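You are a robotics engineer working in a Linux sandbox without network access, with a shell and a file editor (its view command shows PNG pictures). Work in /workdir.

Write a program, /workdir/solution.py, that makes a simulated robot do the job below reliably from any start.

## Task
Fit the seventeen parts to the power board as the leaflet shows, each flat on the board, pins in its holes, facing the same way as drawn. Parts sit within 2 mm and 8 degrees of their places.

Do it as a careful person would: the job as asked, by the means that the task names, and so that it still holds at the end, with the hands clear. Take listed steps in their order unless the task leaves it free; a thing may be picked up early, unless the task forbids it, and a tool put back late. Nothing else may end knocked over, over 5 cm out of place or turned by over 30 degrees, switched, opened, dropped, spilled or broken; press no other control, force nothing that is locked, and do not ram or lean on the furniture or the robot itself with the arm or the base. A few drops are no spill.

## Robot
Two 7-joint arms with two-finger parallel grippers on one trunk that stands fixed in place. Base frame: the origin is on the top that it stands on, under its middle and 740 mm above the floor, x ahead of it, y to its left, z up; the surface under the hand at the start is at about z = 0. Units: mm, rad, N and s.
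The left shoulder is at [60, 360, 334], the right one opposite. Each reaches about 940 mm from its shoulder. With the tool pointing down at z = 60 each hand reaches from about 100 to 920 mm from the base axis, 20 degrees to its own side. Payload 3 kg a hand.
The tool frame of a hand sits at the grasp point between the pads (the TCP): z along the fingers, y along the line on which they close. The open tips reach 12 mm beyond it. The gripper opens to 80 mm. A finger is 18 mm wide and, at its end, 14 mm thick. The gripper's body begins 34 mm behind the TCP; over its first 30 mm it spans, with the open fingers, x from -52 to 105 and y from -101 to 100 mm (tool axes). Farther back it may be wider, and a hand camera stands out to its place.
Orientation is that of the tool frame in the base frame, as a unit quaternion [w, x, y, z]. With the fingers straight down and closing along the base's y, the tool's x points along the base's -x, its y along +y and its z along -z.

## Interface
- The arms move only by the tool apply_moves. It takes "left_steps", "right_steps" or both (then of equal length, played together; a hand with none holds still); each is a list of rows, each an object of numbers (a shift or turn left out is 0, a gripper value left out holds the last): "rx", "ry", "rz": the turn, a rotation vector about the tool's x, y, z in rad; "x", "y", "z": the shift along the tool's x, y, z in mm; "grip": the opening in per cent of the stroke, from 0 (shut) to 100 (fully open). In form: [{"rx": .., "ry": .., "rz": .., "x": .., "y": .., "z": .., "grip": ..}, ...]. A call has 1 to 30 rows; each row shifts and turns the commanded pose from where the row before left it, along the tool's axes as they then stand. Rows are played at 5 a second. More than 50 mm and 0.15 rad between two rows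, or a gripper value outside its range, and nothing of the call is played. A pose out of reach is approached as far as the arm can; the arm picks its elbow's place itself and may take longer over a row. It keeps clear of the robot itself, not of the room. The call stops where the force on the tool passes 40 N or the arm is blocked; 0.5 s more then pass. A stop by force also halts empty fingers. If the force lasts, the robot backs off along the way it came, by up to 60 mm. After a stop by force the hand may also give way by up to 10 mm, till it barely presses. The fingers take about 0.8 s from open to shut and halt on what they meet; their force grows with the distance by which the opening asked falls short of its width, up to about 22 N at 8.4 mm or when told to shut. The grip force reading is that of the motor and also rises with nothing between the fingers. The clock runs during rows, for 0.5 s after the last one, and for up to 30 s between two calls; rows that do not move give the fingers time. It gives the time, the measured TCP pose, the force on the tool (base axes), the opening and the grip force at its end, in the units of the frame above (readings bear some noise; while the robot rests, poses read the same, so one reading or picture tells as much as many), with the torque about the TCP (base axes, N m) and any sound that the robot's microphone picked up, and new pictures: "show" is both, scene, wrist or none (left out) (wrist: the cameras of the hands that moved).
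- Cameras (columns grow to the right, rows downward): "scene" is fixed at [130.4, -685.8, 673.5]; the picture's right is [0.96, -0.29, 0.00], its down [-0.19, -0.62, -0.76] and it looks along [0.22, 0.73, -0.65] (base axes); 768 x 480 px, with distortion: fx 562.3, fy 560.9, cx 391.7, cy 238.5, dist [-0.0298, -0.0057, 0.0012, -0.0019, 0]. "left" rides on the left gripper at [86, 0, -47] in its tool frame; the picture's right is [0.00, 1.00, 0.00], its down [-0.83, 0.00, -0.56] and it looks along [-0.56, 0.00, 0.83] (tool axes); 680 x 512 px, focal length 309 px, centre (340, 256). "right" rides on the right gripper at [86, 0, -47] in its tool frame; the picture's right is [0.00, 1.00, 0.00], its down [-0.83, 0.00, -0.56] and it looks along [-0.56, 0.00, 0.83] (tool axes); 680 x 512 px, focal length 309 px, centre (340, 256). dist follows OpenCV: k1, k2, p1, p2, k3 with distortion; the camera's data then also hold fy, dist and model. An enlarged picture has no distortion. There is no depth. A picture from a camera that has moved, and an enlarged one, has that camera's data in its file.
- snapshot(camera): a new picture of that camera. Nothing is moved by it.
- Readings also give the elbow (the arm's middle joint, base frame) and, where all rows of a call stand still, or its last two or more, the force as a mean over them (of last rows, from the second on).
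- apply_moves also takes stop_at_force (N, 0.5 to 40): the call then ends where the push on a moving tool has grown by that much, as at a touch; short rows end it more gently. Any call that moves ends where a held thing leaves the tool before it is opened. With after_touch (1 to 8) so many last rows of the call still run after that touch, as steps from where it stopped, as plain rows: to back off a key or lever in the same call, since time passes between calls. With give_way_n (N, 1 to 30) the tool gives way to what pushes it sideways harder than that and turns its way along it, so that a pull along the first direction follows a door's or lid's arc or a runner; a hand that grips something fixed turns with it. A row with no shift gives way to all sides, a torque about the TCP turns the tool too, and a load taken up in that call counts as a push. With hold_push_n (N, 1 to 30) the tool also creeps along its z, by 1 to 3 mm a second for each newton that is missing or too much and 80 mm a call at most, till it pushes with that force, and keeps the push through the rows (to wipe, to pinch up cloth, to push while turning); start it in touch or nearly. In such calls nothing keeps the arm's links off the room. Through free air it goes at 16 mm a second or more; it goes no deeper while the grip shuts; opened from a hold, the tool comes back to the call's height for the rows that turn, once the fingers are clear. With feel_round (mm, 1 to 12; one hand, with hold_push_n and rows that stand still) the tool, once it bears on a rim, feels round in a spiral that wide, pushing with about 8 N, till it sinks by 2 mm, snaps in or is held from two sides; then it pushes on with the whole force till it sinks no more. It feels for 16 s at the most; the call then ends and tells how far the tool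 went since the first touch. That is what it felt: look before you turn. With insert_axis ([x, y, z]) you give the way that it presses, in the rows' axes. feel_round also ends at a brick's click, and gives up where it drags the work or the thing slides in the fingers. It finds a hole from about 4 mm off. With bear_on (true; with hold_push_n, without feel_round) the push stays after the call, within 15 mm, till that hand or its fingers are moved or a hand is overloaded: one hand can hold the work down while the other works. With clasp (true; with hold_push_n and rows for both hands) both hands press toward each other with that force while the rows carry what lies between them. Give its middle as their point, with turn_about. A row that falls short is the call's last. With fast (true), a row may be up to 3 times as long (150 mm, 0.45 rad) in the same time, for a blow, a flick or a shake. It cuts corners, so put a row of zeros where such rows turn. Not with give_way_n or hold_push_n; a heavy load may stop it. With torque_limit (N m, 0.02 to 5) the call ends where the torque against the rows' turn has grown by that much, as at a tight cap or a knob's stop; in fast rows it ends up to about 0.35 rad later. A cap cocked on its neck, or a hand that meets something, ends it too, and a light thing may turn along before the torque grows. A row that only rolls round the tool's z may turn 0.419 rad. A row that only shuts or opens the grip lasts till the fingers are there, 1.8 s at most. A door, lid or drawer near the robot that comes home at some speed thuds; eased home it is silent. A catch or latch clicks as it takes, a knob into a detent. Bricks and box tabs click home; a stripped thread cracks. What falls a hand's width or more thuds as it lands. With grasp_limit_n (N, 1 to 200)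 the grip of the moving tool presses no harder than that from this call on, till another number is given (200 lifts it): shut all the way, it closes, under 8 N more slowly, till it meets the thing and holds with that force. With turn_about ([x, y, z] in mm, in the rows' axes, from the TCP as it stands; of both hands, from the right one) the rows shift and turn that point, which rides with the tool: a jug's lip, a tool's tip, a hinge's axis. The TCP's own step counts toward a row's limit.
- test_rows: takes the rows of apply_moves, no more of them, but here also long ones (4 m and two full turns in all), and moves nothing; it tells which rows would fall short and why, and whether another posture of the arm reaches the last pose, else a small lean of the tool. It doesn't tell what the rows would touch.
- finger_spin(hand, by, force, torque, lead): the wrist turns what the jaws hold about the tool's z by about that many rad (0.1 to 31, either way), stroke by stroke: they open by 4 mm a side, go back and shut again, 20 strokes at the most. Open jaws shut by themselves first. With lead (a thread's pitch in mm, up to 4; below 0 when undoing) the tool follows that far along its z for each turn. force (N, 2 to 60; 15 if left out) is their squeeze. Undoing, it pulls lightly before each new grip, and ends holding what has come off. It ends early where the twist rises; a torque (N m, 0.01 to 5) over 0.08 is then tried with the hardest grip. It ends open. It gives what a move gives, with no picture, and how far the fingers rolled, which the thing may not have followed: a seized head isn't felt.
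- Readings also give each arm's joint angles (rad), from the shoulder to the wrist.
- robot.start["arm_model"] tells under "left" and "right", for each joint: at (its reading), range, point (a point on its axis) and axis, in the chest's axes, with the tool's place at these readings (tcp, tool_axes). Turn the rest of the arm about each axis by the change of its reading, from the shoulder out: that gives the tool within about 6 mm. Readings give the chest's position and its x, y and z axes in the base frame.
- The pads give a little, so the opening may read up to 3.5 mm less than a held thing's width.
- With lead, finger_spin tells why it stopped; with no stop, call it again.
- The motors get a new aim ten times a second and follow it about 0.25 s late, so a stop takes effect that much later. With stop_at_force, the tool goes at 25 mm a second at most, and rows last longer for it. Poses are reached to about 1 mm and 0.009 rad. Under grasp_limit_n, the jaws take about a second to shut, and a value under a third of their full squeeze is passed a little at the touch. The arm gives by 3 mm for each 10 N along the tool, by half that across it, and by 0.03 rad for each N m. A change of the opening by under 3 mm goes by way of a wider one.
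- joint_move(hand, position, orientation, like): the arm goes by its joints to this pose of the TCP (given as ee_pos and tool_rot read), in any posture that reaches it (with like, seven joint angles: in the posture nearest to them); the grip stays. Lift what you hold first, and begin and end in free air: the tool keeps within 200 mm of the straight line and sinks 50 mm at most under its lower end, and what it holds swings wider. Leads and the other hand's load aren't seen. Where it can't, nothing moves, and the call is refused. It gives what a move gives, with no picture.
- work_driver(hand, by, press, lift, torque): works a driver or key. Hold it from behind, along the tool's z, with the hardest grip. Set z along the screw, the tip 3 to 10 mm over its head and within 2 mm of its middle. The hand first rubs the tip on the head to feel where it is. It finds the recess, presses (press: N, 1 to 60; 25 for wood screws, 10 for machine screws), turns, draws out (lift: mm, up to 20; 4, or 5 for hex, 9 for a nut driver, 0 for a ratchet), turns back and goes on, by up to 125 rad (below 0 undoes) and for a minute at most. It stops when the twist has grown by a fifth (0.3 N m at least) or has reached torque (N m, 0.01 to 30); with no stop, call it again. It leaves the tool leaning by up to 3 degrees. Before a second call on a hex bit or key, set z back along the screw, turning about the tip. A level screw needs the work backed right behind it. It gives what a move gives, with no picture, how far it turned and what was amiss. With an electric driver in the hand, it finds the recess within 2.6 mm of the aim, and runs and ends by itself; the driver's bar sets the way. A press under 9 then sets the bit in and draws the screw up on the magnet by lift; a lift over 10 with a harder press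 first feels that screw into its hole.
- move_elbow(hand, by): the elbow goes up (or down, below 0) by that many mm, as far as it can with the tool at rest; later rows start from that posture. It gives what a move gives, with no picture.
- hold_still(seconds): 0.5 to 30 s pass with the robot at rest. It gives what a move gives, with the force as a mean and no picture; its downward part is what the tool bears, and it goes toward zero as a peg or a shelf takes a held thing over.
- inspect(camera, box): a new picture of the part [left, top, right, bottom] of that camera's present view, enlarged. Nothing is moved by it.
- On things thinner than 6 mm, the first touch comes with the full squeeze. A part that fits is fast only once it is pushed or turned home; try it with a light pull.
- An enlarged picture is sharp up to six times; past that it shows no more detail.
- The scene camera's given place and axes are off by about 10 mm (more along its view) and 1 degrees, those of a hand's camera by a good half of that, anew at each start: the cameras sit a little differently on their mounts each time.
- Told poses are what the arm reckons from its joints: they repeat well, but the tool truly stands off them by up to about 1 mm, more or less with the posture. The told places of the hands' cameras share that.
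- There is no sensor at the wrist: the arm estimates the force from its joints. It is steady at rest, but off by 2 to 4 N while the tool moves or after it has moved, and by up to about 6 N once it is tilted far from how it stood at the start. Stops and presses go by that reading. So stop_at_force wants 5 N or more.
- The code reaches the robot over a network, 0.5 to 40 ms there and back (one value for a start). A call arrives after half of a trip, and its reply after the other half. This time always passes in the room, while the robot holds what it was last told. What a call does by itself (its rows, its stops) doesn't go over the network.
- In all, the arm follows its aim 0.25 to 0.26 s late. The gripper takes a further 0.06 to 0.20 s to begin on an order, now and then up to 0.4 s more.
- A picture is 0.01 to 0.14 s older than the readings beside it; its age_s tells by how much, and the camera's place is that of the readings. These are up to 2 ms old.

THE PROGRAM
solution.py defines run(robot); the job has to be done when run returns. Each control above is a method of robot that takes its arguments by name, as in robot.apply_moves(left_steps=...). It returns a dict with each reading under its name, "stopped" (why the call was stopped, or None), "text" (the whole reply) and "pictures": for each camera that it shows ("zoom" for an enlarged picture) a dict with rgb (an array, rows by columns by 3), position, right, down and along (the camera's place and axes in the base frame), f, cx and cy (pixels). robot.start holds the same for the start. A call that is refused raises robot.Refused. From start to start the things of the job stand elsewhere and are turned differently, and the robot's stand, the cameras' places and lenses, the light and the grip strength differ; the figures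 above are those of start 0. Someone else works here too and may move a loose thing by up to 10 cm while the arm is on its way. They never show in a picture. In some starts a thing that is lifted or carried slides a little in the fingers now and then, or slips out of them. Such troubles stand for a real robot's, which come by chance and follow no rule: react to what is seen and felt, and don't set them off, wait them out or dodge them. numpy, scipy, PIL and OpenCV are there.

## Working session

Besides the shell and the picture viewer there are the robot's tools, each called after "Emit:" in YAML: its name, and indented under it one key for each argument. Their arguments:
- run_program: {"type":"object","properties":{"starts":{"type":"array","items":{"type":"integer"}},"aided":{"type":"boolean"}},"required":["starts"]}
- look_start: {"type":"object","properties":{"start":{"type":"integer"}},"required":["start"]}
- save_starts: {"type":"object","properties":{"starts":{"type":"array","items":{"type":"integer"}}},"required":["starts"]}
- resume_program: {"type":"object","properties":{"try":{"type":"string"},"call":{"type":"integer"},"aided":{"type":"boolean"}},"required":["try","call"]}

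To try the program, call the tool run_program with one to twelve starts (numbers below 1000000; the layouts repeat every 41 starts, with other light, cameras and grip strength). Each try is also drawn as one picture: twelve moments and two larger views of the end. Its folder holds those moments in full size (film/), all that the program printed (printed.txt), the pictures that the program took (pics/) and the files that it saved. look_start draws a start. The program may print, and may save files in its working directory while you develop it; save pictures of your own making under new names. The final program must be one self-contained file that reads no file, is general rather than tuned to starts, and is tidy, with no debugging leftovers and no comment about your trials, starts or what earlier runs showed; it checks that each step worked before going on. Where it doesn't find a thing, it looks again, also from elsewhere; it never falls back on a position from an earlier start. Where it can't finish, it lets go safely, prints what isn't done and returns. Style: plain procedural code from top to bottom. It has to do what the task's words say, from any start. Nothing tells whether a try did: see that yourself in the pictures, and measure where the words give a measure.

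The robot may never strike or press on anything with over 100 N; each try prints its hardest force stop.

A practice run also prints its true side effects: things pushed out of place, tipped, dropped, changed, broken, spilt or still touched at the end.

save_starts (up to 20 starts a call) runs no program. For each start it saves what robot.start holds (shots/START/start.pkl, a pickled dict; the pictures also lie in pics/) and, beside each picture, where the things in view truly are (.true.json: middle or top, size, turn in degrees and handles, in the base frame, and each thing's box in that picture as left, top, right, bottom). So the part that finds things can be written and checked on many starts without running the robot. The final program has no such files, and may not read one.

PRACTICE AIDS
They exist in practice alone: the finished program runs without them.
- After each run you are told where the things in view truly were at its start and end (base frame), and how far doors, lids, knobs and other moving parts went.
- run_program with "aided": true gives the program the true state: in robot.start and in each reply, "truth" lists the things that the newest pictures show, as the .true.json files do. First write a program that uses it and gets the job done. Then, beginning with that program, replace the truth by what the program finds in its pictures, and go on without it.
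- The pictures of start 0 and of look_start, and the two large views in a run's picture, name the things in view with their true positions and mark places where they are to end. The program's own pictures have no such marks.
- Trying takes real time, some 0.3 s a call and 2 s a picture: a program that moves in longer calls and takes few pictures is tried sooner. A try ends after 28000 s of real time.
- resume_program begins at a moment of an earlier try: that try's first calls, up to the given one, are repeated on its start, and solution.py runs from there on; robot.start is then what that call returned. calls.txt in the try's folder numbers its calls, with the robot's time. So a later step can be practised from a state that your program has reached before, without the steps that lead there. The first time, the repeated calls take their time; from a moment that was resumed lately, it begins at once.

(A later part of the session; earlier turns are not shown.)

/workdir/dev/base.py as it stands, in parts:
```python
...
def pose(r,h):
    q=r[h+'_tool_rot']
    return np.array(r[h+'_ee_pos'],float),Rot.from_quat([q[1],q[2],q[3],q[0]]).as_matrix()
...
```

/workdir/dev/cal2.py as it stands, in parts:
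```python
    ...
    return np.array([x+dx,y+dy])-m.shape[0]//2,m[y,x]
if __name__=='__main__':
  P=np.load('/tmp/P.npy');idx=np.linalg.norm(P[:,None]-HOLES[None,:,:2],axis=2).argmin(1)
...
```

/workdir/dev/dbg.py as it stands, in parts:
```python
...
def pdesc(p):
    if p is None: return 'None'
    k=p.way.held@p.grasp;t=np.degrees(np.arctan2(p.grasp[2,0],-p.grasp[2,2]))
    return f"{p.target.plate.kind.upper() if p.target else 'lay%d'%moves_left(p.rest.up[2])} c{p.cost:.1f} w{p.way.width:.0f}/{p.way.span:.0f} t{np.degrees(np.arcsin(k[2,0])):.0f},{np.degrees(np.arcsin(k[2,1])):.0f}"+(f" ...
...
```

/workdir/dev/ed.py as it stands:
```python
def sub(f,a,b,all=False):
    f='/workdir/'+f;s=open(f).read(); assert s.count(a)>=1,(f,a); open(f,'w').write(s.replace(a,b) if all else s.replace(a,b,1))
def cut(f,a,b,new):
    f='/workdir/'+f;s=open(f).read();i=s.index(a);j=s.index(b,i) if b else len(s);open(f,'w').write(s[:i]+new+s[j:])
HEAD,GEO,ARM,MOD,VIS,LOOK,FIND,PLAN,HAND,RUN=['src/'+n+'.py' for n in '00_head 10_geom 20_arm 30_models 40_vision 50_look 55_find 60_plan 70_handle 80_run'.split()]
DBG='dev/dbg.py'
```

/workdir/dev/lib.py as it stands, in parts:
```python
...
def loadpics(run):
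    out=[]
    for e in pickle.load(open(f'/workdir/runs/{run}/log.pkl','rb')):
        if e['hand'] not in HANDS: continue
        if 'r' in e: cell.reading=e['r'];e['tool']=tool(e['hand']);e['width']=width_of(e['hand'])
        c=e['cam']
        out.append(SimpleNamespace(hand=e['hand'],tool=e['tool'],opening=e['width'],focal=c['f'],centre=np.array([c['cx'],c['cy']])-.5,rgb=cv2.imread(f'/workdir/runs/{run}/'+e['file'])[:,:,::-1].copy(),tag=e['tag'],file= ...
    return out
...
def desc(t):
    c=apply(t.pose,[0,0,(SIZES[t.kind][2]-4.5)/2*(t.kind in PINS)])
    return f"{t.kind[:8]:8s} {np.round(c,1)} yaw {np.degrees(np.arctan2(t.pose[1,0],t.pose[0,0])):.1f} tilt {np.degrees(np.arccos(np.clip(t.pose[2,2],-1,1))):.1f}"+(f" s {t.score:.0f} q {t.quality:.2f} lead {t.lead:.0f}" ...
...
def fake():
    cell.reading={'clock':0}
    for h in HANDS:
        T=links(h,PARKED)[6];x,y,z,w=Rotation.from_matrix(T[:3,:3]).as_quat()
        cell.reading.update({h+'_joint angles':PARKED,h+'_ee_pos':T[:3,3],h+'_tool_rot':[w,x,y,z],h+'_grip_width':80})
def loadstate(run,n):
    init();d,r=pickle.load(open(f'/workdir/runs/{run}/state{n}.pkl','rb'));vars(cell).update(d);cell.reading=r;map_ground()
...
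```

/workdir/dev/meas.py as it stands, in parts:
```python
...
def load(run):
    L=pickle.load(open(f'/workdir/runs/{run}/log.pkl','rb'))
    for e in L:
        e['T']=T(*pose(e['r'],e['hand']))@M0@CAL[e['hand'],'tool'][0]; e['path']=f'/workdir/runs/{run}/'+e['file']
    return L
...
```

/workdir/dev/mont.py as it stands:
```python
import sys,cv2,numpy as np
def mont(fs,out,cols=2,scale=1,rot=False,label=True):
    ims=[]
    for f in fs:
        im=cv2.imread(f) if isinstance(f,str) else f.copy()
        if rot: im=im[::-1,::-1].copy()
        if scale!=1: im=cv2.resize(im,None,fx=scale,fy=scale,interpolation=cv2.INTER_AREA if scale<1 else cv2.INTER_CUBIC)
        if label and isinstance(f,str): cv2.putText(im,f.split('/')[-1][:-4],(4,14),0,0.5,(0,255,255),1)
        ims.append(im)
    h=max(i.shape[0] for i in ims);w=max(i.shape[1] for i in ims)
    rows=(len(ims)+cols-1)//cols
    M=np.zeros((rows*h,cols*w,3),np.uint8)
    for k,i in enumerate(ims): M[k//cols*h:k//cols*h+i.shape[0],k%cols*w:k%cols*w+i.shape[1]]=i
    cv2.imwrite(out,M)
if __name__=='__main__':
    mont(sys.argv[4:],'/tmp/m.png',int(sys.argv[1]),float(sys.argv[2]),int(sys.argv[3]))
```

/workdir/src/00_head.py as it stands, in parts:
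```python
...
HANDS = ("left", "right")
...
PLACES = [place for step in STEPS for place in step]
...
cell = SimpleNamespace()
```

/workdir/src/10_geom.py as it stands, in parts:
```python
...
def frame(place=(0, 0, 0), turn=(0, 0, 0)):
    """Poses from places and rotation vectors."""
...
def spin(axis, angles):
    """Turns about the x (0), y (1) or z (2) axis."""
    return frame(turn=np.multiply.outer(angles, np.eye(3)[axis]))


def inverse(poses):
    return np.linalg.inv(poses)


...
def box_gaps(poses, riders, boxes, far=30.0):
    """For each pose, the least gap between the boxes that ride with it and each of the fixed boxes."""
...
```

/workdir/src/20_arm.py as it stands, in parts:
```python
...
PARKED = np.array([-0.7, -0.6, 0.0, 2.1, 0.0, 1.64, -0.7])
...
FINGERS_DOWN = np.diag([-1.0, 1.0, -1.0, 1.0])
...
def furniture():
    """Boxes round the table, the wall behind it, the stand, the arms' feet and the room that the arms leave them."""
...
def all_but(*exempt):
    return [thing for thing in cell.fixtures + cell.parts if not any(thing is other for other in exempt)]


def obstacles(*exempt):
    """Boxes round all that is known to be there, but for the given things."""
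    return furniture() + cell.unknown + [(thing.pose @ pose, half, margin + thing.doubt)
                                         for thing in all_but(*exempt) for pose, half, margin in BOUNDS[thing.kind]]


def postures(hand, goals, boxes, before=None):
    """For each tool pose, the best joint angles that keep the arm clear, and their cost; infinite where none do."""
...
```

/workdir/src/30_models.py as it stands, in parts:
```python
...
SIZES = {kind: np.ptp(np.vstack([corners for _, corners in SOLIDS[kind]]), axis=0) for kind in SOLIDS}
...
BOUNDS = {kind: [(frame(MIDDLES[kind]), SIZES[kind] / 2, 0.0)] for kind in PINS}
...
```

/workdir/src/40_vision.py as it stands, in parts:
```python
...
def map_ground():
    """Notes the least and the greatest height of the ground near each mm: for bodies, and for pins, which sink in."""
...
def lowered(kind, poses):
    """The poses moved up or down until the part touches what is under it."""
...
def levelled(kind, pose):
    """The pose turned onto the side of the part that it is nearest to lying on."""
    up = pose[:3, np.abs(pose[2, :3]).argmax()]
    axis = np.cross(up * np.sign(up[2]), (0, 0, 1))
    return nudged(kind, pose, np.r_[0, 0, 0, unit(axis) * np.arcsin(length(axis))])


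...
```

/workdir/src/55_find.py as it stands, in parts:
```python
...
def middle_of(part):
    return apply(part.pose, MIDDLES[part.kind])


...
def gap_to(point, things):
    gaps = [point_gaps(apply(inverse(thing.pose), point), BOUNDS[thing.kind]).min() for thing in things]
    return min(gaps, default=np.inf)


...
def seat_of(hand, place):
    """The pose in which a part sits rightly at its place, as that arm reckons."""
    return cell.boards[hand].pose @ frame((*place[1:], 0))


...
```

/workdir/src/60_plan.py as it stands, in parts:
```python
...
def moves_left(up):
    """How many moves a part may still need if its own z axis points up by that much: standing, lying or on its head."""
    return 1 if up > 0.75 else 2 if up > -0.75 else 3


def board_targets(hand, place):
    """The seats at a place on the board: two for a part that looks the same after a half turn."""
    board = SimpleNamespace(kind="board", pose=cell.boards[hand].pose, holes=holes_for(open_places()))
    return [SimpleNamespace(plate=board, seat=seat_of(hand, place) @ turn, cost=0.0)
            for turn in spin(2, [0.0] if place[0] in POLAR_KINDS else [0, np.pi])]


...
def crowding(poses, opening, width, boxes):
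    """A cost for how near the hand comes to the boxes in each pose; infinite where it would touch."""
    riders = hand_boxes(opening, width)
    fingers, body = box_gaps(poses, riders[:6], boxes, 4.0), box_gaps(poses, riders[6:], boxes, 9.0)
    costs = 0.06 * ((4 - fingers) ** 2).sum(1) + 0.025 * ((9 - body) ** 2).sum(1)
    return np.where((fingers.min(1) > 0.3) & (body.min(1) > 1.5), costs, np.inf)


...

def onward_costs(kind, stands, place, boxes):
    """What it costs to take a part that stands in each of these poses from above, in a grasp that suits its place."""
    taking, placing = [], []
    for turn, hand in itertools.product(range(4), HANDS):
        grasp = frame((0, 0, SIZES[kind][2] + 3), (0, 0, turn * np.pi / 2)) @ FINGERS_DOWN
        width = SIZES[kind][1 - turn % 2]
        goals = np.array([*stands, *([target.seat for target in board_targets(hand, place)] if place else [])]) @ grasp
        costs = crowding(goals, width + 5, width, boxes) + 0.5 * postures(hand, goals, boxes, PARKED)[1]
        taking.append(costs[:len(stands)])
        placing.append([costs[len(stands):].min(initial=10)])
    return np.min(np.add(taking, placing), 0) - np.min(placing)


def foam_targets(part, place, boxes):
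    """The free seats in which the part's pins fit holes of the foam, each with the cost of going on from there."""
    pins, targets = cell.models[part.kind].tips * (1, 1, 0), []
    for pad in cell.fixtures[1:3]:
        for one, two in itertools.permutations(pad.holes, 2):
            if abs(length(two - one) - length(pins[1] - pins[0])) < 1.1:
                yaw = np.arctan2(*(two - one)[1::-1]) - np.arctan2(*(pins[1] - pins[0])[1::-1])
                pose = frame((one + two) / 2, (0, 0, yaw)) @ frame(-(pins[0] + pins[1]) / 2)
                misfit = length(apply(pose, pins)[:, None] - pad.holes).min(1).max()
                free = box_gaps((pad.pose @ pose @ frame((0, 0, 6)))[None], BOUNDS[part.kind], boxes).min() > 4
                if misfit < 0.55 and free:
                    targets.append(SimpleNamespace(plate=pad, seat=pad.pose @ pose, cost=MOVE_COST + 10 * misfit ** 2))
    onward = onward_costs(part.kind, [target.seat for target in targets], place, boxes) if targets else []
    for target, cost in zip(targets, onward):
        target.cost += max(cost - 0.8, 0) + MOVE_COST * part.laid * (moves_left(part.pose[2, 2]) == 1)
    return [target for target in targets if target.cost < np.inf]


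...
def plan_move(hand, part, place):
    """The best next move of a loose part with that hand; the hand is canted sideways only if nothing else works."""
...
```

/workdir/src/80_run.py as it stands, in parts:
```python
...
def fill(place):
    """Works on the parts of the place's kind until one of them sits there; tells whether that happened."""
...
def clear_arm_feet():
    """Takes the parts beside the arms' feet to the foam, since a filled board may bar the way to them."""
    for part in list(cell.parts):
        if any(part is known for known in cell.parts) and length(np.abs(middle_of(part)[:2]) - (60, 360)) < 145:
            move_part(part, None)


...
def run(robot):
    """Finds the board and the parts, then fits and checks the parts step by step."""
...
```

```bash
cd /workdir; cp -r src /tmp/src_bak9; cat > /tmp/e1.py <<'EOF'
exec(open('/workdir/dev/ed.py').read())
cut(PLAN,'def onward_costs','def foam_targets','''def onward_costs(kind, stands, place, boxes):
    """What it costs to take a part that stands in each of these poses from above, in a grasp that suits its place."""
    taking, placing = [], []
    for tilt in np.radians((0, -25, 25, 45)):
        for turn, hand in itertools.product(range(4), HANDS):
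            grasp = frame((0, 0, SIZES[kind][2] - 2), (0, 0, turn * np.pi / 2)) @ FINGERS_DOWN @ spin(1, tilt)
            seats = [target.seat for target in board_targets(hand, place)] if place else []
            goals, width = np.array([*stands, *seats]) @ grasp @ frame((0, 0, -5)), SIZES[kind][1 - turn % 2]
            costs = crowding(goals, width + 5, width, boxes) + 0.5 * postures(hand, goals, boxes, PARKED)[1]
            taking.append(costs[:len(stands)])
            placing.append([costs[len(stands):].min(initial=20) + 4 * abs(tilt)])
        if not place or np.min(np.add(taking, placing)) < 6:
            break
    return np.min(np.add(taking, placing), 0) - np.min(placing)


''')
EOF
python3 /tmp/e1.py; cat > /tmp/t9.py <<'EOF'
exec(open('/workdir/dev/lib.py').read())
pl=PLACES[5]
for n in (689,722,745):
    loadstate('036_start414',n);fake();cell.tried=[]
    f=[t for t in cell.parts if t.kind==pl[0] and not t.place][0];print(n,desc(f),f.laid)
    t0=time.time();T=foam_targets(f,pl,obstacles(f));print(time.time()-t0)
    for t in T: print('  ',t.seat[:2,3].round(),np.degrees(np.arctan2(t.seat[1,0],t.seat[0,0])).round(),round(t.cost,1))
    if n==745:
      for t in T:
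        f.pose=t.seat;print(t.seat[:2,3].round(),np.degrees(np.arctan2(t.seat[1,0],t.seat[0,0])).round(),round(t.cost,1),[pdesc(plan_move(h,f,pl)) for h in HANDS])
EOF
python3 /tmp/t9.py
```

```text
689 terminal [252.4 145.5  24.5] yaw -150.4 tilt 90.0 s 186 q 0.67 lead 32 1
0.42228198051452637
   [162. 233.] -90.0 7.5
   [162. 233.] 90.0 26.7
   [162. 188.] -90.0 7.0
   [162. 188.] 90.0 26.0
   [162. 143.] -90.0 24.8
   [162. 143.] 90.0 24.8
   [ 247. -380.] -88.0 25.9
   [ 247. -380.] 92.0 25.9
   [ 257. -380.] -88.0 25.7
   [ 257. -380.] 92.0 25.7
722 terminal [162.1 143.4  24.2] yaw 89.9 tilt 0.0 s 186 q 0.70 lead 32 2
0.42041850090026855
   [162. 234.] -90.0 21.5
   [162. 234.] 90.0 40.7
   [162. 189.] -90.0 21.0
   [162. 189.] 90.0 40.0
   [162. 144.] -90.0 38.8
   [162. 144.] 90.0 38.8
   [ 247. -380.] -88.0 39.9
   [ 247. -380.] 92.0 39.9
   [ 257. -380.] -88.0 39.7
   [ 257. -380.] 92.0 39.7
745 terminal [163.1 141.4  24.3] yaw 89.9 tilt 0.0 s 186 q 0.70 lead 32 3
0.40654730796813965
   [162. 234.] -90.0 28.5
   [162. 234.] 90.0 47.7
   [162. 189.] -90.0 28.0
   [162. 189.] 90.0 47.0
   [162. 144.] -90.0 45.8
   [162. 144.] 90.0 45.8
   [ 247. -380.] -88.0 46.9
   [ 247. -380.] 92.0 46.9
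   [ 257. -380.] -88.0 46.7
   [ 257. -380.] 92.0 46.7
[162. 234.] -90.0 28.5 ['BOARD c12.3 w13/22 t34,0>34 l-0', 'BOARD c20.3 w13/13 t34,-0>34 l-0']
[162. 234.] 90.0 47.7 ['lay2 c39.0 w13/13 t56,-0>-34', 'lay2 c41.8 w23/23 t45,-0>-34']
[162. 189.] -90.0 28.0 ['BOARD c6.3 w13/13 t34,-0>34 l-0', 'BOARD c18.3 w13/18 t34,0>34 l-0']
[162. 189.] 90.0 47.0 ['lay2 c37.4 w23/23 t45,-0>-34', 'lay2 c40.0 w23/23 t-34,0>48']
[162. 144.] -90.0 45.8 ['BOARD c6.8 w13/13 t34,-0>34 l-0', 'BOARD c16.9 w13/22 t45,0>45 l-0']
[162. 144.] 90.0 45.8 ['lay2 c37.1 w23/23 t45,-0>-34', 'PAD c37.1 w23/23 t11,0>11 l-0']
[ 247. -380.] -88.0 46.9 ['PAD c44.4 w23/25 t45,-0>45 l-0', 'BOARD c15.6 w13/18 t45,0>45 l-0']
[ 247. -380.] 92.0 46.9 ['BOARD c15.7 w13/22 t34,-0>34 l-0', 'lay2 c36.9 w23/23 t56,-0>-34']
[ 257. -380.] -88.0 46.7 ['PAD c44.0 w23/25 t45,-0>45 l-0', 'BOARD c15.5 w13/18 t45,0>45 l-0']
[ 257. -380.] 92.0 46.7 ['BOARD c14.3 w13/22 t-34,0>-34 l0', 'lay2 c36.9 w23/23 t56,-0>-34']
```

```bash
cd /workdir; cat > dev/chain.py <<'EOF'
exec(open('/workdir/dev/lib.py').read())
from multiprocessing import Pool
def firsts():
    D={}
    for r in sorted(os.listdir('/workdir/runs')):
        if r[:3]<'026' or '_start' not in r: continue
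        N=sorted(int(f[5:-4]) for f in os.listdir('/workdir/runs/'+r) if f.startswith('state'))
        try: s=int(r.split('start')[1])
        except ValueError: continue
        if N and N[0]<170: D[s%41]=(r,N[0])
    return D
LOG=[]
def examine(hand,part): return True
def pick_up(hand,part,plan): cell.job=(hand,part,plan);return True
def deliver(hand,place):
    hand,part,plan=cell.job;cell.tried.append(plan.release);part.laid+=1
    LOG.append(f"{part.kind[:5]}{middle_of(part)[:2].round().astype(int).tolist()}m{moves_left(part.pose[2,2])} {hand[0]} {pdesc(plan)}")
    if plan.target:
        part.pose=plan.target.seat
        if plan.target.plate.kind=='board': part.place=place
    else: part.pose=lowered(part.kind,levelled(part.kind,plan.release@inverse(plan.grasp))[None])[0]
    part.checked=True
def survey(): LOG.append('survey')
def one(a):
    (run,n),to=a;loadstate(run,n);fake();t0=time.time();out=[];total=0
    if to is not None:
        M=frame((*(np.array(to)-cell.fixtures[0].pose[:2,3]),0))
        for t in {id(t):t for t in cell.fixtures+cell.parts+list(cell.boards.values())}.values(): t.pose=M@t.pose
        cell.wall+=M[0,3];cell.unknown=[];map_ground()
        for t in cell.parts:
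            for k in range(200):
                if box_gaps(t.pose[None],BOUNDS[t.kind],[b for i,b in enumerate(furniture()) if i in(2,4,5,6,7,10,11,12)]).min()>25 and (k==0 or gap_to(middle_of(t),all_but(t))>35): break
                d=cell.random.uniform(-1,1,3)*(200,480,0)+np.r_[to,0]-middle_of(t);t.pose=lowered(t.kind,(frame(d)@t.pose)[None])[0]
    for t in cell.parts: t.checked=True
    clear_arm_feet()
    for pl in PLACES:
        if not any(t.kind==pl[0] and not t.place for t in cell.parts): continue
        LOG.clear();ok=fill(pl);total+=len(LOG)
        if not ok or len(LOG)>4: out.append(f"   {'ok' if ok else 'FAIL'} {pl} {len(LOG)}: "+' | '.join(LOG[:6]))
        if not ok:
            t=[t for t in cell.parts if t.kind==pl[0] and not t.place][0];out[-1]+=' left '+desc(t)
            pickle.dump(({k:v for k,v in vars(cell).items() if k not in('robot','models','ground','reading','job')},cell.reading),open(f'/workdir/runs/chain/state{run[:3]}{run[9:]}_{to and to[1]}_{PLACES.index(pl)}.pkl','wb'))
            t.pose=seat_of('left',pl);t.place=pl
    print(run,cell.fixtures[0].pose[:2,3].round(),total,f'{time.time()-t0:.0f}s',*['\n'+o for o in out],flush=True)
if __name__=='__main__':
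    D=firsts();os.makedirs('/workdir/runs/chain',exist_ok=True)
    if sys.argv[1]=='list':
        for k,v in sorted(D.items()): loadstate(*v);print(k,v,cell.fixtures[0].pose[:2,3].round(),round(cell.wall),end='; ')
    else:
        rng=np.random.default_rng(int(sys.argv[1]));K=list(D.values())
        A=[(K[rng.integers(len(K))],(x,y)) for x,y in eval(sys.argv[2])]
        Pool(2).map(one,A,1)
EOF
python3 dev/chain.py list; grep -n "def lowered" -A14 src/*.py; grep -n "def levelled" -A14 src/*.py
```

```text
0 ('036_start410', 112) [315.  70.] 716; 1 ('036_start411', 110) [265.  70.] 666; 2 ('036_start412', 111) [315. 120.] 708; 3 ('036_start413', 112) [315. -30.] 713; 4 ('036_start414', 119) [215. -80.] 607; 5 ('036_start415', 112) [315.  20.] 709; 6 ('036_start416', 112) [315.  20.] 703; 7 ('036_start417', 113) [315.  20.] 711; 8 ('036_start418', 113) [315.  20.] 701; 9 ('036_start419', 116) [315. -80.] 715; 10 ('036_start420', 113) [315.  20.] 709; 11 ('034_start52', 111) [ 315. -380.] 715; 12 ('026_start12', 117) [315. -80.] 711; 13 ('026_start13', 116) [ 315. -130.] 708; 14 ('026_start14', 113) [315.  20.] 710; 15 ('027_start15', 114) [ 315. -280.] 712; 16 ('026_start16', 116) [315. -80.] 713; 17 ('026_start17', 117) [ 315. -130.] 709; 18 ('033_start18', 108) [ 316. -380.] 713; 19 ('027_start19', 113) [315.  20.] 707; 20 ('034_start20', 110) [ 315. -380.] 710; 21 ('027_start21', 112) [315.  20.] 718; 22 ('027_start22', 112) [315.  20.] 698; 23 ('033_start23', 113) [315.  20.] 708; 24 ('033_start24', 113) [315.  20.] 703; 25 ('033_start25', 112) [315. -30.] 713; 26 ('033_start26', 117) [315. -80.] 713; 27 ('034_start27', 113) [315. 120.] 709; 28 ('034_start28', 115) [ 315. -480.] 711; 29 ('034_start29', 112) [315.  20.] 712; 30 ('034_start30', 113) [315. 120.] 720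; src/40_vision.py:194:def lowered(kind, poses):
src/40_vision.py-195-    """The poses moved up or down until the part touches what is under it."""
src/40_vision.py-196-    if kind not in PINS:
src/40_vision.py-197-        return poses
src/40_vision.py-198-    body, pins = apply(poses, cell.models[kind].body), apply(poses, cell.models[kind].tips)
src/40_vision.py-199-    rises = np.maximum((ground_at(body) - body[..., 2]).max(-1), (ground_at(pins, 1) - pins[..., 2]).max(-1))
src/40_vision.py-200-    poses = poses.copy()
src/40_vision.py-201-    poses[:, 2, 3] += np.clip(0, *rises)
src/40_vision.py-202-    return poses
src/40_vision.py-203-
src/40_vision.py-204-
src/40_vision.py-205-def nudged(kind, poses, changes):
src/40_vision.py-206-    """The poses shifted and turned about the thing's middle, along the base's axes."""
src/40_vision.py-207-    result = frame(turn=changes[..., 3:]) @ poses
src/40_vision.py-208-    result[..., :3, 3] += apply(poses, MIDDLES[kind]) + changes[..., :3] - apply(result, MIDDLES[kind])
src/40_vision.py:212:def levelled(kind, pose):
src/40_vision.py-213-    """The pose turned onto the side of the part that it is nearest to lying on."""
src/40_vision.py-214-    up = pose[:3, np.abs(pose[2, :3]).argmax()]
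src/40_vision.py-215-    axis = np.cross(up * np.sign(up[2]), (0, 0, 1))
src/40_vision.py-216-    return nudged(kind, pose, np.r_[0, 0, 0, unit(axis) * np.arcsin(length(axis))])
src/40_vision.py-217-
src/40_vision.py-218-
src/40_vision.py-219-def mismatch(kind, poses, pose):
src/40_vision.py-220-    """The distance of the middles and the angle between poses, where a half turn that changes nothing doesn't count."""
src/40_vision.py-221-    first, second = poses @ frame(MIDDLES[kind]), pose @ frame(MIDDLES[kind])
src/40_vision.py-222-    distance, angle = apart(first, second)
src/40_vision.py-223-    if kind == "buzzer":
src/40_vision.py-224-        angle = np.arccos(np.clip(first[..., :3, 2] @ second[:3, 2], -1, 1))
src/40_vision.py-225-    elif kind not in POLAR_KINDS:
src/40_vision.py-226-        angle = np.minimum(angle, apart(first, second @ spin(2, np.pi))[1])
```

```bash
cd /workdir; (nohup python3 dev/chain.py 1 "[(x,y) for y in (-80,20,-130,70,-30,120,-180) for x in (215,265)]+[(315,y) for y in (-480,-430,-380,-330,-280,-230,-180,170)]" > /tmp/chain1.txt 2>&1 &) ; cat src/40_vision.py
```

```text
# ---------------------------------------------------------------- pictures

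def camera_of(picture):
    return picture.tool @ cell.mounts[picture.hand]


def pixels(picture, points):
    """Where the points show in the picture."""
    local = apply(inverse(camera_of(picture)), points)
    return local[..., :2] / np.maximum(local[..., 2:], 1.0) * picture.focal + picture.centre


def rays(picture, places):
    """The directions, in the base frame, in which the picture's pixels look; each is 1 deep."""
    flat = (np.asarray(places, float) - picture.centre) / picture.focal
    return np.concatenate([flat, np.ones_like(flat[..., :1])], -1) @ camera_of(picture)[:3, :3].T


def on_level(picture, places, height):
    """The points at that height that the pixels show."""
    eye, directions = camera_of(picture)[:3, 3], rays(picture, places)
    return eye + directions * (height - eye[2]) / np.minimum(directions[..., 2:], -1e-3)


def take_picture(hand, point=None, span=0.0):
    """A picture from the hand's camera: its whole view, or enlarged so that it is span high round the point."""
    picture = SimpleNamespace(hand=hand, tool=tool(hand), opening=width_of(hand), focal=309.0, centre=(340, 256))
    if point is None:
        shot = cell.robot.snapshot(camera=hand)["pictures"][hand]
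    else:
        depth = apply(inverse(camera_of(picture)), point)[2]
        half = np.array([340, 256]) * np.clip(picture.focal * span / depth / 512, 1 / 6, 0.99)
        middle = np.clip(pixels(picture, point), half, (680, 512) - half)
        shot = cell.robot.inspect(camera=hand, box=np.r_[middle - half, middle + half].tolist())["pictures"]["zoom"]
    picture.rgb, picture.focal, picture.centre = shot["rgb"], shot["f"], np.array([shot["cx"], shot["cy"]]) - 0.5
    return picture


def backdrop(view, things):
    """For each pixel, the paint and the distance of the nearest known thing: table, fixture, part or robot."""
    rows, columns = view.rgb.shape[:2]
    places = np.stack(np.meshgrid(np.arange(columns), np.arange(rows)), -1)
    eye, directions = camera_of(view)[:3, 3], unit(rays(view, places)).astype(np.float32)
    distance = eye[2] / np.maximum(-directions[..., 2], 1e-3)
    paints = np.full((rows, columns), PAINT_NAMES.index("table"))
    solids = [(paint, thing.pose, corners) for thing in things for paint, corners in SOLIDS[thing.kind]
              if thing.kind not in PINS]
    boxes = [(thing.pose @ pose, half, 0.7) for thing in things if thing.kind in PINS
             for pose, half, _ in BOUNDS[thing.kind]]
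    boxes += [(view.tool @ pose, half, margin + 0.5) for pose, half, margin in finger_boxes(view.opening)]
    boxes += [(pose, half, 0.85 * margin) for pose, half, margin in furniture()[2:] if margin < 100]
    solids += [("any", pose, grid(*zip(-half - margin, half + margin))) for pose, half, margin in boxes]
    for paint, pose, corners in solids:
        corners = apply(pose, corners)
        spots = pixels(view, corners)
        (left, top), (right, bottom) = np.clip([spots.min(0), spots.max(0) + 2], 0, (columns, rows)).astype(int)
        if left < right and top < bottom:
            window = np.s_[top:bottom, left:right]
            planes = np.unique(ConvexHull(corners - eye).equations.round(4), axis=0).astype(np.float32)
            rates = np.moveaxis(directions[window] @ planes[:, :3].T, 2, 0) + 1e-9
            reach = -planes[:, 3, None, None] / rates
            enter = np.where(rates < 0, reach, 0).max(0)
            hit = (enter > 0) & (enter < np.where(rates > 0, reach, np.inf).min(0)) & (enter < distance[window])
            distance[window][hit], paints[window][hit] = enter[hit], PAINT_NAMES.index(paint)
    return paints, distance


def paint_misses(colours, shade):
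    """How far each pixel's colour is from each paint; from 1 on, it is not that paint, even in that deep a shade."""
    hue, saturation, brightness = cv2.split(cv2.cvtColor(colours, cv2.COLOR_RGB2HSV))
    level = np.log(brightness + 0.02)
    misses = []
    for own_hue, stray, pale, deep, dark, light in PAINTS.values():
        miss = np.maximum(float(np.log(dark * shade + 1e-3)) - level, level - float(np.log(light))) / 0.25
        miss = np.maximum(miss, np.maximum(pale - saturation, saturation - deep) / 0.12)
        misses.append(np.maximum(miss, (np.abs(np.abs(np.abs(hue - own_hue) - 180) - 180) - stray) / 10))
    return np.maximum(np.array(misses, np.float32), 0)


def slopes(colours, blur):
    """The colours' slopes along the columns and the rows, in units of the picture's grain."""
    smooth = np.log(cv2.GaussianBlur(colours, (0, 0), blur) + 0.3)
    across, down = cv2.Scharr(smooth, -1, 1, 0, scale=1 / 32), cv2.Scharr(smooth, -1, 0, 1, scale=1 / 32)
    grain = 1.5 * np.median(np.sqrt((across ** 2 + down ** 2).sum(2))[::3, ::3]) + 0.004
    return across / grain, down / grain


def edge_field(colours):
    """The thin edges of a picture: their strength times the cosine and the sine of twice their angle."""
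    across, down = slopes(colours, 0.7)
    field = np.dstack([(down ** 2 - across ** 2).sum(2), -2 * (across * down).sum(2)])
    strength, angle = np.sqrt(length(field)), np.arctan2(-field[..., 1], -field[..., 0]) / 2
    thin = cv2.Canny(*[np.int16(100 * strength * wave(angle)) for wave in (np.cos, np.sin)], 80, 160, L2gradient=True)
    return (unit(field) * ((thin > 0) * strength ** 2 / (strength ** 2 + 2.0))[..., None]).astype(np.float32)


def prepare(picture, things, point=None, reach=50.0, grain=0.4, lenient=False):
    """A piece of the picture round the point, with its edges and with what speaks for and against each paint."""
    view = SimpleNamespace(**vars(picture))
    if point is not None:
        scale = picture.focal / apply(inverse(camera_of(picture)), point)[2]
        limits = np.array(picture.rgb.shape[1::-1])
        low = np.clip(pixels(picture, point) - reach * scale, 0, limits - 24).astype(int)
        high = np.clip(pixels(picture, point) + reach * scale, low + 24, limits).astype(int)
        zoom = min(1 / (scale * grain), 1.0)
        view.rgb = cv2.resize(picture.rgb[low[1]:high[1], low[0]:high[0]].astype(np.float32), None, fx=zoom, fy=zoom,
                              interpolation=cv2.INTER_AREA)
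        view.focal, view.centre = picture.focal * zoom, (picture.centre - low + 0.5) * zoom - 0.5
    view.paints, view.distance = backdrop(view, things)
    colours = (view.rgb / cell.tints[picture.hand]).astype(np.float32)
    expected = np.array([GROUND_BRIGHTNESS.get(name, 0) for name in PAINTS])[view.paints]
    if (expected > 0).mean() > 0.05:
        colours /= np.float32(np.quantile(colours.max(2)[expected > 0] / expected[expected > 0], 0.55) + 1e-3)
    misses = paint_misses(cv2.GaussianBlur(colours, (0, 0), 0.7), 0.4 if lenient else 1.0)
    matches = np.maximum(1 - misses, 0)
    bare = np.take_along_axis(matches, view.paints[None], 0)
    evidence = matches * (1 - bare) - (1 - matches) * np.clip(misses / 3, bare, 1)
    view.evidence = np.minimum(evidence, PAINT_WORTH[:, None, None])
    # Bare metal that stands over the board may mirror it.
    metal = view.evidence[PAINT_NAMES.index("metal")]
    metal[lenient & (view.paints == PAINT_NAMES.index("board")) & (metal < -0.15)] = -0.15
    borders = cv2.morphologyEx(view.paints.astype(np.uint8), cv2.MORPH_GRADIENT, np.ones((5, 5)))
    busy = (borders > 0) | ~np.isin(view.paints, [PAINT_NAMES.index(name) for name in ("table", "foam")])
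    field = edge_field(colours) * np.where(busy, 0.9 if lenient else 0.5, 1).astype(np.float32)[..., None]
    blurred = [cv2.GaussianBlur(field, (0, 0), blur) * blur * 2.6 for blur in (4.0, 2.0, 1.0)]
    view.fields = [field / np.maximum(length(field), 1)[..., None] for field in blurred]
    view.colours = colours
    return view


# ---------------------------------------------------------------- matching models to pictures

def agreement(kind, poses, views, level):
    """How well the views agree with a thing in each pose, and the most that they could; level 0 is rough, 3 exact."""
    model, middle = cell.models[kind], MIDDLES[kind]
    scores, ideal = np.zeros(len(poses)), np.zeros(len(poses))
    for view in views:
        local = inverse(camera_of(view)) @ poses
        eyes = -np.einsum("nij,ni->nj", local[:, :3, :3], local[:, :3, 3])
        if level == 3:
            drawn = np.array([sketch(model, eye, 500) for eye in eyes])
        else:
            used, which = np.unique(((eyes - middle) @ DIRECTIONS.T).argmax(1), return_inverse=True)
            for index in set(used) - set(model.sketches):
                model.sketches[index] = sketch(model, middle + 400 * model.spacing * DIRECTIONS[index], 120)
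            drawn = np.array([model.sketches[index][:, ::3 - level] for index in used])[which]
        turn, shift = local[:, :3, :3].astype(np.float32), local[:, :3, 3:].astype(np.float32)
        edges, along, faces = turn @ drawn[:, :3] + shift, turn @ drawn[:, 3:6], turn @ drawn[:, 6:9] + shift
        (edge_spots, edge_seen), (face_spots, face_seen) = spots_of(view, edges), spots_of(view, faces)
        right, down = (along[:, :2] * edges[:, 2:] - edges[:, :2] * along[:, 2:]).swapaxes(0, 1)
        field = view.fields[min(level, 2)].reshape(-1, 2).take(edge_spots, 0)
        lined = field[..., 0] * (right ** 2 - down ** 2) + field[..., 1] * 2 * right * down
        lined /= right ** 2 + down ** 2 + 1e-9
        paints = drawn[:, 9].astype(np.int32)
        painted = view.evidence.take(paints * view.paints.size + face_spots)
        edge_weight, face_weight = drawn[:, 10, 0], drawn[:, 11, 0] * 0.15 / model.spacing
        scores += edge_weight * ((lined - 0.25) * edge_seen).mean(1) + face_weight * (painted * face_seen).mean(1)
        shown = 0.3 + 0.7 * np.maximum(edge_seen.mean(1), face_seen.mean(1))
        ideal += shown * (0.75 * edge_weight + face_weight * PAINT_WORTH[paints].mean(1))
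    return scores / len(views), ideal / len(views)


def spots_of(view, points):
    """The pixel numbers of points given in the camera's axes, and whether they are in the view and not hidden."""
    rows, columns = view.paints.shape
    scale = np.float32(view.focal) / np.maximum(points[:, 2], 1)
    column = (points[:, 0] * scale + np.float32(view.centre[0] + 0.5)).astype(np.int32)
    row = (points[:, 1] * scale + np.float32(view.centre[1] + 0.5)).astype(np.int32)
    inside = (column > 0) & (column < columns) & (row > 0) & (row < rows)
    spots = (row * columns + column) * inside
    return spots, inside & ((points ** 2).sum(1) < (view.distance.take(spots) + 5) ** 2)


def map_ground():
    """Notes the least and the greatest height of the ground near each mm: for bodies, and for pins, which sink in."""
    heights = np.zeros((2400, 1000), np.uint8)
    tops = [apply(plate.pose @ pose, half * [(1, 1, 1), (1, -1, 1), (-1, -1, 1), (-1, 1, 1)])
            for plate in cell.fixtures[:3] for pose, half, _ in BOUNDS[plate.kind]]
    for corners in sorted(tops, key=lambda corners: corners[:, 2].mean()):
        cv2.fillConvexPoly(heights, np.int32(np.round(corners[:, :2] + (200, 1200))), round(corners[:, 2].mean()))
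    pierced = heights * (heights != FOAM_TOP)
    for board in cell.fixtures[:1]:
        columns, rows = np.int32(np.round(apply(board.pose, board.holes)[:, :2] + (200, 1200))).T
        pierced[rows, columns] = 0
    cell.ground = np.array([[cv2.erode(layer, np.ones((size, size))), cv2.dilate(heights, np.ones((5, 5)))]
                            for layer, size in ((heights, 5), (pierced, 15))])


def ground_at(points, layer=0):
    columns, rows = np.moveaxis(np.clip(points[..., :2] + (200.5, 1200.5), 0, (999, 2399)).astype(int), -1, 0)
    return cell.ground[layer].reshape(2, -1).take(rows * 1000 + columns, 1)


def lowered(kind, poses):
    """The poses moved up or down until the part touches what is under it."""
    if kind not in PINS:
        return poses
    body, pins = apply(poses, cell.models[kind].body), apply(poses, cell.models[kind].tips)
    rises = np.maximum((ground_at(body) - body[..., 2]).max(-1), (ground_at(pins, 1) - pins[..., 2]).max(-1))
    poses = poses.copy()
    poses[:, 2, 3] += np.clip(0, *rises)
    return poses


def nudged(kind, poses, changes):
    """The poses shifted and turned about the thing's middle, along the base's axes."""
    result = frame(turn=changes[..., 3:]) @ poses
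    result[..., :3, 3] += apply(poses, MIDDLES[kind]) + changes[..., :3] - apply(result, MIDDLES[kind])
    return result


def levelled(kind, pose):
    """The pose turned onto the side of the part that it is nearest to lying on."""
    up = pose[:3, np.abs(pose[2, :3]).argmax()]
    axis = np.cross(up * np.sign(up[2]), (0, 0, 1))
    return nudged(kind, pose, np.r_[0, 0, 0, unit(axis) * np.arcsin(length(axis))])


def mismatch(kind, poses, pose):
    """The distance of the middles and the angle between poses, where a half turn that changes nothing doesn't count."""
    first, second = poses @ frame(MIDDLES[kind]), pose @ frame(MIDDLES[kind])
    distance, angle = apart(first, second)
    if kind == "buzzer":
        angle = np.arccos(np.clip(first[..., :3, 2] @ second[:3, 2], -1, 1))
    elif kind not in POLAR_KINDS:
        angle = np.minimum(angle, apart(first, second @ spin(2, np.pi))[1])
    return distance, angle


def quality_of(kind, pose, views):
    return np.divide(*agreement(kind, pose[None], views, 3))[0]


def lead_of(kind, poses, scores):
    """By how much the best pose beats those that are turned otherwise."""
    return scores.max() - scores[mismatch(kind, poses, poses[scores.argmax()])[1] > 0.5].max(initial=0)


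def best_of(kind, poses, views):
    return poses[agreement(kind, poses, views, 3)[0].argmax()]


def best_few(kind, poses, scores, count, distance, angle):
    """The best poses that differ from each other by the distance or the angle."""
    poses, kept = poses[np.argsort(-scores)[:1500]], []
    while len(poses) and len(kept) < count:
        kept.append(poses[0])
        distances, angles = mismatch(kind, poses, poses[0])
        poses = poses[(distances > distance) | (angles > angle)]
    return np.array(kept)


def climb(kind, poses, views, level, spread, rounds, resting=True):
    """Improves each pose by trying ever smaller random changes."""
    for index in range(rounds):
        changes = cell.random.normal(size=(len(poses), 24, 6)) * spread * 0.8 ** index
        changes *= cell.random.random(changes.shape) < 0.6
        changes[:, 0] = 0
        tried = nudged(kind, poses[:, None], changes).reshape(-1, 4, 4)
        tried = lowered(kind, tried) if resting else tried
        scores = agreement(kind, tried, views, level)[0].reshape(len(poses), -1)
        poses = tried.reshape(len(poses), -1, 4, 4)[np.arange(len(poses)), scores.argmax(1)]
    return poses, scores.max(1)


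def search(kind, seeds, views, spread, resting=True):
    """The few poses near the seeds that agree best with the views."""
    seeds = lowered(kind, seeds) if resting else seeds
    poses = best_few(kind, seeds, agreement(kind, seeds, views, 0)[0], 24, 2.5 * spread[0], 0.45)
    poses = best_few(kind, *climb(kind, poses, views, 0, spread, 4, resting), 10, spread[0], 0.25)
    poses = best_few(kind, *climb(kind, poses, views, 1, spread * 0.5, 5, resting), 4, spread[0], 0.25)
    return best_few(kind, *climb(kind, poses, views, 2, spread * 0.25, 4, False), 3, spread[0], 0.25)


def polish(kind, pose, views, slack=(3, 3, 3, 0.2, 0.2, 0.2), reaches=(3, 2, 1.5, 1, 1)):
    """Draws the model's edges onto the nearest edges in the views; slack is how far the given pose may be off."""
    model, total, steps = cell.models[kind], np.zeros(6), np.arange(-7, 7.1, 0.5)
    outlines = [outline(model, apply(inverse(pose), camera_of(view)[:3, 3])) for view in views]
    for reach in reaches:
        normal = np.diag(1 / np.square(slack))
        pull, nearness = -normal @ total, np.exp(-(steps[1:-1] / reach) ** 2 / 2)
        for view, edges in zip(views, outlines):
            if not hasattr(view, "slopes"):
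                view.slopes = slopes(view.colours, 0.7)
            points = apply(pose, edges[:, :3])
            spots = pixels(view, points)
            across = unit(pixels(view, apply(pose, edges[:, :3] + 0.1 * edges[:, 3:])) - spots) @ [(0, 1), (-1, 0)]
            line = (spots[:, None] + steps[:, None] * across[:, None]).astype(np.float32)
            right, down = (cv2.remap(slope, line, None, cv2.INTER_CUBIC) for slope in view.slopes)
            cosine, sine = across.T[:, :, None, None]
            strength = np.maximum(length(right * cosine + down * sine) - length(down * cosine - right * sine), 0)
            before, here, after = strength[:, :-2], strength[:, 1:-1], strength[:, 2:]
            worth = (here > before) * (here >= after) * here ** 2 / (here ** 2 + 6) * nearness
            at = np.arange(len(points)), worth.argmax(1)
            fine = 0.25 * (after - before)[at] / np.maximum((2 * here - before - after)[at], 1e-6)
            offsets = steps[1:-1][at[1]] + fine
            weights = worth[at] * spots_of(view, apply(inverse(camera_of(view)), points).T[None])[1][0] * 0.5
            moves = 10 * ((pixels(view, points + 0.1 * np.eye(3)[:, None]) - spots) * across).sum(2).T
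            rates = np.c_[moves, np.cross(points - apply(pose, MIDDLES[kind]), moves)]
            normal += rates.T @ (rates * weights[:, None])
            pull += rates.T @ (np.clip(offsets, -8, 8) * weights)
        change = np.linalg.solve(normal, pull)
        pose, total = nudged(kind, pose, change), total + change
    return pose


def quarter_turns(kind):
    """The ways to turn a part onto another of its sides."""
    turns = frame(turn=Rotation.create_group("O").as_rotvec())
    return np.concatenate([turns @ roll for roll in spin(2, np.radians((0, 30, 60) if kind in ROUND_KINDS else (0,)))])


def view_merits(kind, pose, views):
    """Each view's agreement with the pose, and the most that it could be, where each view may be off by about a mm."""
    shifted = [polish(kind, pose, [view], (0.1, 0.1, 0.1, 1e-3, 1e-3, 1e-3), (3, 2, 1)) for view in views]
    return [np.mean(agreement(kind, np.array([pose, own]), [view], 3), 1) for own, view in zip(shifted, views)]


def rolled_can(pose, views, trust=0.0):
    """A can's pose rolled to where its pins show and where blue is lacking on its side and top rim, and its lead."""
    kind, angles = "can capacitor", np.radians(np.arange(-180, 180, 4))
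    rings = [((0, -11, height), (0, -1, 0), 0.4, 1) for height in (10, 24)] + [((0, -9.8, 32), (0, 0, 1), 0.2, 2)]
    scores = -trust * np.minimum(np.abs(angles), 1)
    for view in views:
        poses = polish(kind, pose, [view], (0.5, 0.5, 0.5, 1e-3, 1e-3, 1e-3), (5, 3, 2, 1)) @ spin(2, angles)
        local, blue = inverse(camera_of(view)) @ poses, 0
        for place, normal, glancing, weight in rings:
            points = apply(local, place)
            (spots,), (seen,) = spots_of(view, points.T[None])
            facing = np.clip(3 * (-(unit(points) * (local[:, :3, :3] @ normal)).sum(1) - glancing), 0, 1)
            blue += weight * facing * seen * view.evidence[PAINT_NAMES.index("blue")].take(spots)
        scores += (agreement(kind, poses, [view], 3)[0] - sum(np.roll(blue, by) for by in range(-7, 8))) / len(views)
    poses = pose @ spin(2, angles)
    return poses[scores.argmax()], lead_of(kind, poses, scores)


def fit_part(kind, views, point, reach=10.0, guess=None):
    """The part of that kind near the point as the views show it, with its score and its lead over other poses."""
    middle, turns = frame(MIDDLES[kind]), quarter_turns(kind)
    spread = np.array([2.5, 2.5, 2.5, 0.2, 0.2, 0.2])
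    rests = (spin(2, np.radians((0, 22, 45, 68)))[:, None] @ turns).reshape(-1, 4, 4) @ inverse(middle)
    steps = np.linspace(-reach, reach, int(reach / 2.5) + 1)
    seeds = (frame(point + grid(steps, steps, [0]))[:, None] @ rests).reshape(-1, 4, 4)
    poses = [polish(kind, pose, views) for pose in [*search(kind, seeds, views, spread), guess] if pose is not None]
    best = best_of(kind, np.array(poses), views)
    alike = np.abs(np.abs(turns[:, :3, :3]) @ SIZES[kind] - SIZES[kind]).max(1) < 5.5
    alike = np.abs(turns[:, 2, 2]) > 0.9 if kind in ROUND_KINDS else alike
    flips, scores = climb(kind, best @ middle @ turns[alike] @ inverse(middle), views, 2, spread * 0.3, 3, False)
    others = [*best_few(kind, flips, scores, 4, 3, 0.4), *lowered(kind, levelled(kind, best)[None])]
    poses = np.array(poses + [polish(kind, pose, views) for pose in others])
    merits = np.array([view_merits(kind, pose, views) for pose in poses])
    scores, ideal = merits.mean(1).T
    hovers = np.abs(lowered(kind, poses) - poses)[:, 2, 3]
    scores -= np.clip(hovers - 2, 0, 5) * 0.05 * ideal
    index = scores.argmax()
    pose, lead = poses[index], lead_of(kind, poses, scores)
    if kind == "can capacitor":
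        pose, own_lead = rolled_can(pose, views)
        lead = min(own_lead, scores[index] - scores[poses[:, :3, 2] @ pose[:3, 2] < 0.9].max(initial=0))
    elif kind in POLAR_KINDS:
        halves = pose @ spin(2, [0, np.pi])
        own_scores = agreement(kind, halves, views, 3)[0]
        pose, lead = halves[own_scores.argmax()], min(lead, np.ptp(own_scores))
    shares = sorted(np.divide(*merits[index].T))
    quality = np.mean(shares + shares[1:2]) if len(views) > 2 else np.mean(shares + shares[:1]) * (len(views) / 2) ** 2
    if hovers[index] < 4:
        pose = polish(kind, lowered(kind, pose[None])[0], views, (1, 1, 0.06, 0.05, 0.05, 0.05), (3, 2, 1.5, 1))
    return SimpleNamespace(kind=kind, pose=pose, score=scores[index], quality=quality, lead=lead, doubt=0.5, place=None,
                           checked=False, laid=0)
```

```bash
cd /workdir; python3 - <<'EOF'
import pickle,numpy as np
np.set_printoptions(suppress=True,precision=2,linewidth=170)
R=pickle.load(open('/tmp/sink.pkl','rb'))
print('run lo dist pos plain q cross crossraw lenq lencross lencrossraw')
print('phantoms q>.12')
for r in sorted(R,key=lambda r:-r[5]):
    if r[2]>15 and r[5]>.12: print(r[0][-6:],r[1],round(r[2]),r[3].round(),np.array(r[4:]))
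print('true q<.3')
for r in sorted(R,key=lambda r:r[5]):
    if r[2]<=15 and r[5]<.3: print(r[0][-6:],r[1],round(r[2]),r[3].round(),np.array(r[4:]))
EOF
```

```text
run lo dist pos plain q cross crossraw lenq lencross lencrossraw
phantoms q>.12
art411 0 225 [ 83. 282.  20.] [ 1.72  0.44 -0.02 -0.05  0.31 -0.02 -0.05]
art413 0 18 [324. 283.  39.] [2.02 0.39 0.29 0.13 0.4  0.29 0.13]
art416 0 598 [ 466. -253.   20.] [ 1.67  0.29 -0.38 -0.38  0.28 -0.37 -0.37]
art412 378 127 [404.   2.  18.] [ 0.85  0.27 -0.19 -0.25  0.16 -0.24 -0.27]
art412 310 364 [ 82. 282.  19.] [ 1.89  0.27 -0.06 -0.05  0.27 -0.07 -0.06]
art412 344 409 [399. 367.  33.] [ 0.82  0.22 -0.33 -0.37  0.15 -0.4  -0.42]
art412 378 118 [394.   0.  41.] [ 0.92  0.21 -0.26 -0.33  0.14 -0.2  -0.32]
art412 282 127 [403.   4.  12.] [ 1.    0.17 -0.24 -0.28  0.13 -0.26 -0.29]
art412 310 502 [288. 478.  29.] [ 1.12  0.14 -0.46 -0.5   0.1  -0.55 -0.61]
art412 310 324 [  86. -283.   25.] [1.42 0.13 0.03 0.02 0.47 0.01 0.01]
art412 344 398 [393. 357.  39.] [ 0.98  0.13 -0.55 -0.56  0.05 -0.61 -0.61]
art414 0 151 [ 82. 282.  20.] [ 1.85  0.12 -0.01 -0.03  0.16 -0.02 -0.04]
true q<.3
art412 310 4 [279. -25.  27.] [ 0.92  0.04 -0.03 -0.03  0.1  -0.04 -0.04]
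art412 282 1 [279. -24.  23.] [ 1.    0.11 -0.   -0.02  0.33  0.09  0.07]
art412 282 2 [279. -23.  25.] [ 1.06  0.11  0.03 -0.02  0.27  0.08  0.02]
tart29 0 7 [413. 314.  20.] [ 1.99  0.13 -0.16 -0.21  0.15 -0.21 -0.25]
art412 378 2 [279. -24.  22.] [ 1.67  0.14 -0.01 -0.02  0.3   0.07  0.04]
art412 282 1 [279. -24.  24.] [ 0.88  0.14 -0.   -0.01  0.31  0.06  0.04]
art412 282 1 [279. -24.  23.] [ 1.65  0.14 -0.01 -0.01  0.32  0.05  0.04]
art412 378 1 [279. -24.  23.] [ 1.    0.16  0.01 -0.    0.32  0.06  0.04]
art412 378 2 [279. -24.  22.] [ 0.77  0.16 -0.   -0.02  0.33  0.07  0.03]
art412 344 1 [279. -24.  23.] [0.98 0.16 0.05 0.04 0.35 0.1  0.09]
art412 310 1 [279. -24.  23.] [ 1.57  0.16  0.04 -0.02  0.35  0.1   0.05]
art412 344 1 [279. -24.  23.] [1.17 0.17 0.03 0.02 0.37 0.08 0.07]
art412 378 1 [279. -24.  23.] [ 0.81  0.18 -0.02 -0.03  0.35  0.04  0.03]
tart29 0 4 [410. 313.  19.] [ 2.73  0.18 -0.02 -0.03  0.18 -0.05 -0.06]
art412 344 1 [279. -24.  23.] [1.57 0.19 0.05 0.04 0.38 0.11 0.1 ]
art412 378 1 [279. -24.  23.] [ 1.67  0.19 -0.01 -0.02  0.37  0.06  0.03]
art412 310 1 [279. -24.  24.] [1.71 0.23 0.06 0.07 0.4  0.18 0.2 ]
tart23 0 4 [355. 377.  21.] [1.67 0.23 0.11 0.1  0.28 0.1  0.09]
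art414 0 4 [280.  72.  25.] [1.53 0.25 0.15 0.06 0.32 0.24 0.14]
tart28 0 5 [ 413. -433.   12.] [1.06 0.25 0.14 0.06 0.24 0.14 0.05]
art414 0 4 [280.  72.  25.] [1.53 0.25 0.14 0.07 0.32 0.24 0.15]
tart30 0 6 [217. 236.  21.] [2.63 0.26 0.13 0.11 0.37 0.17 0.14]
```

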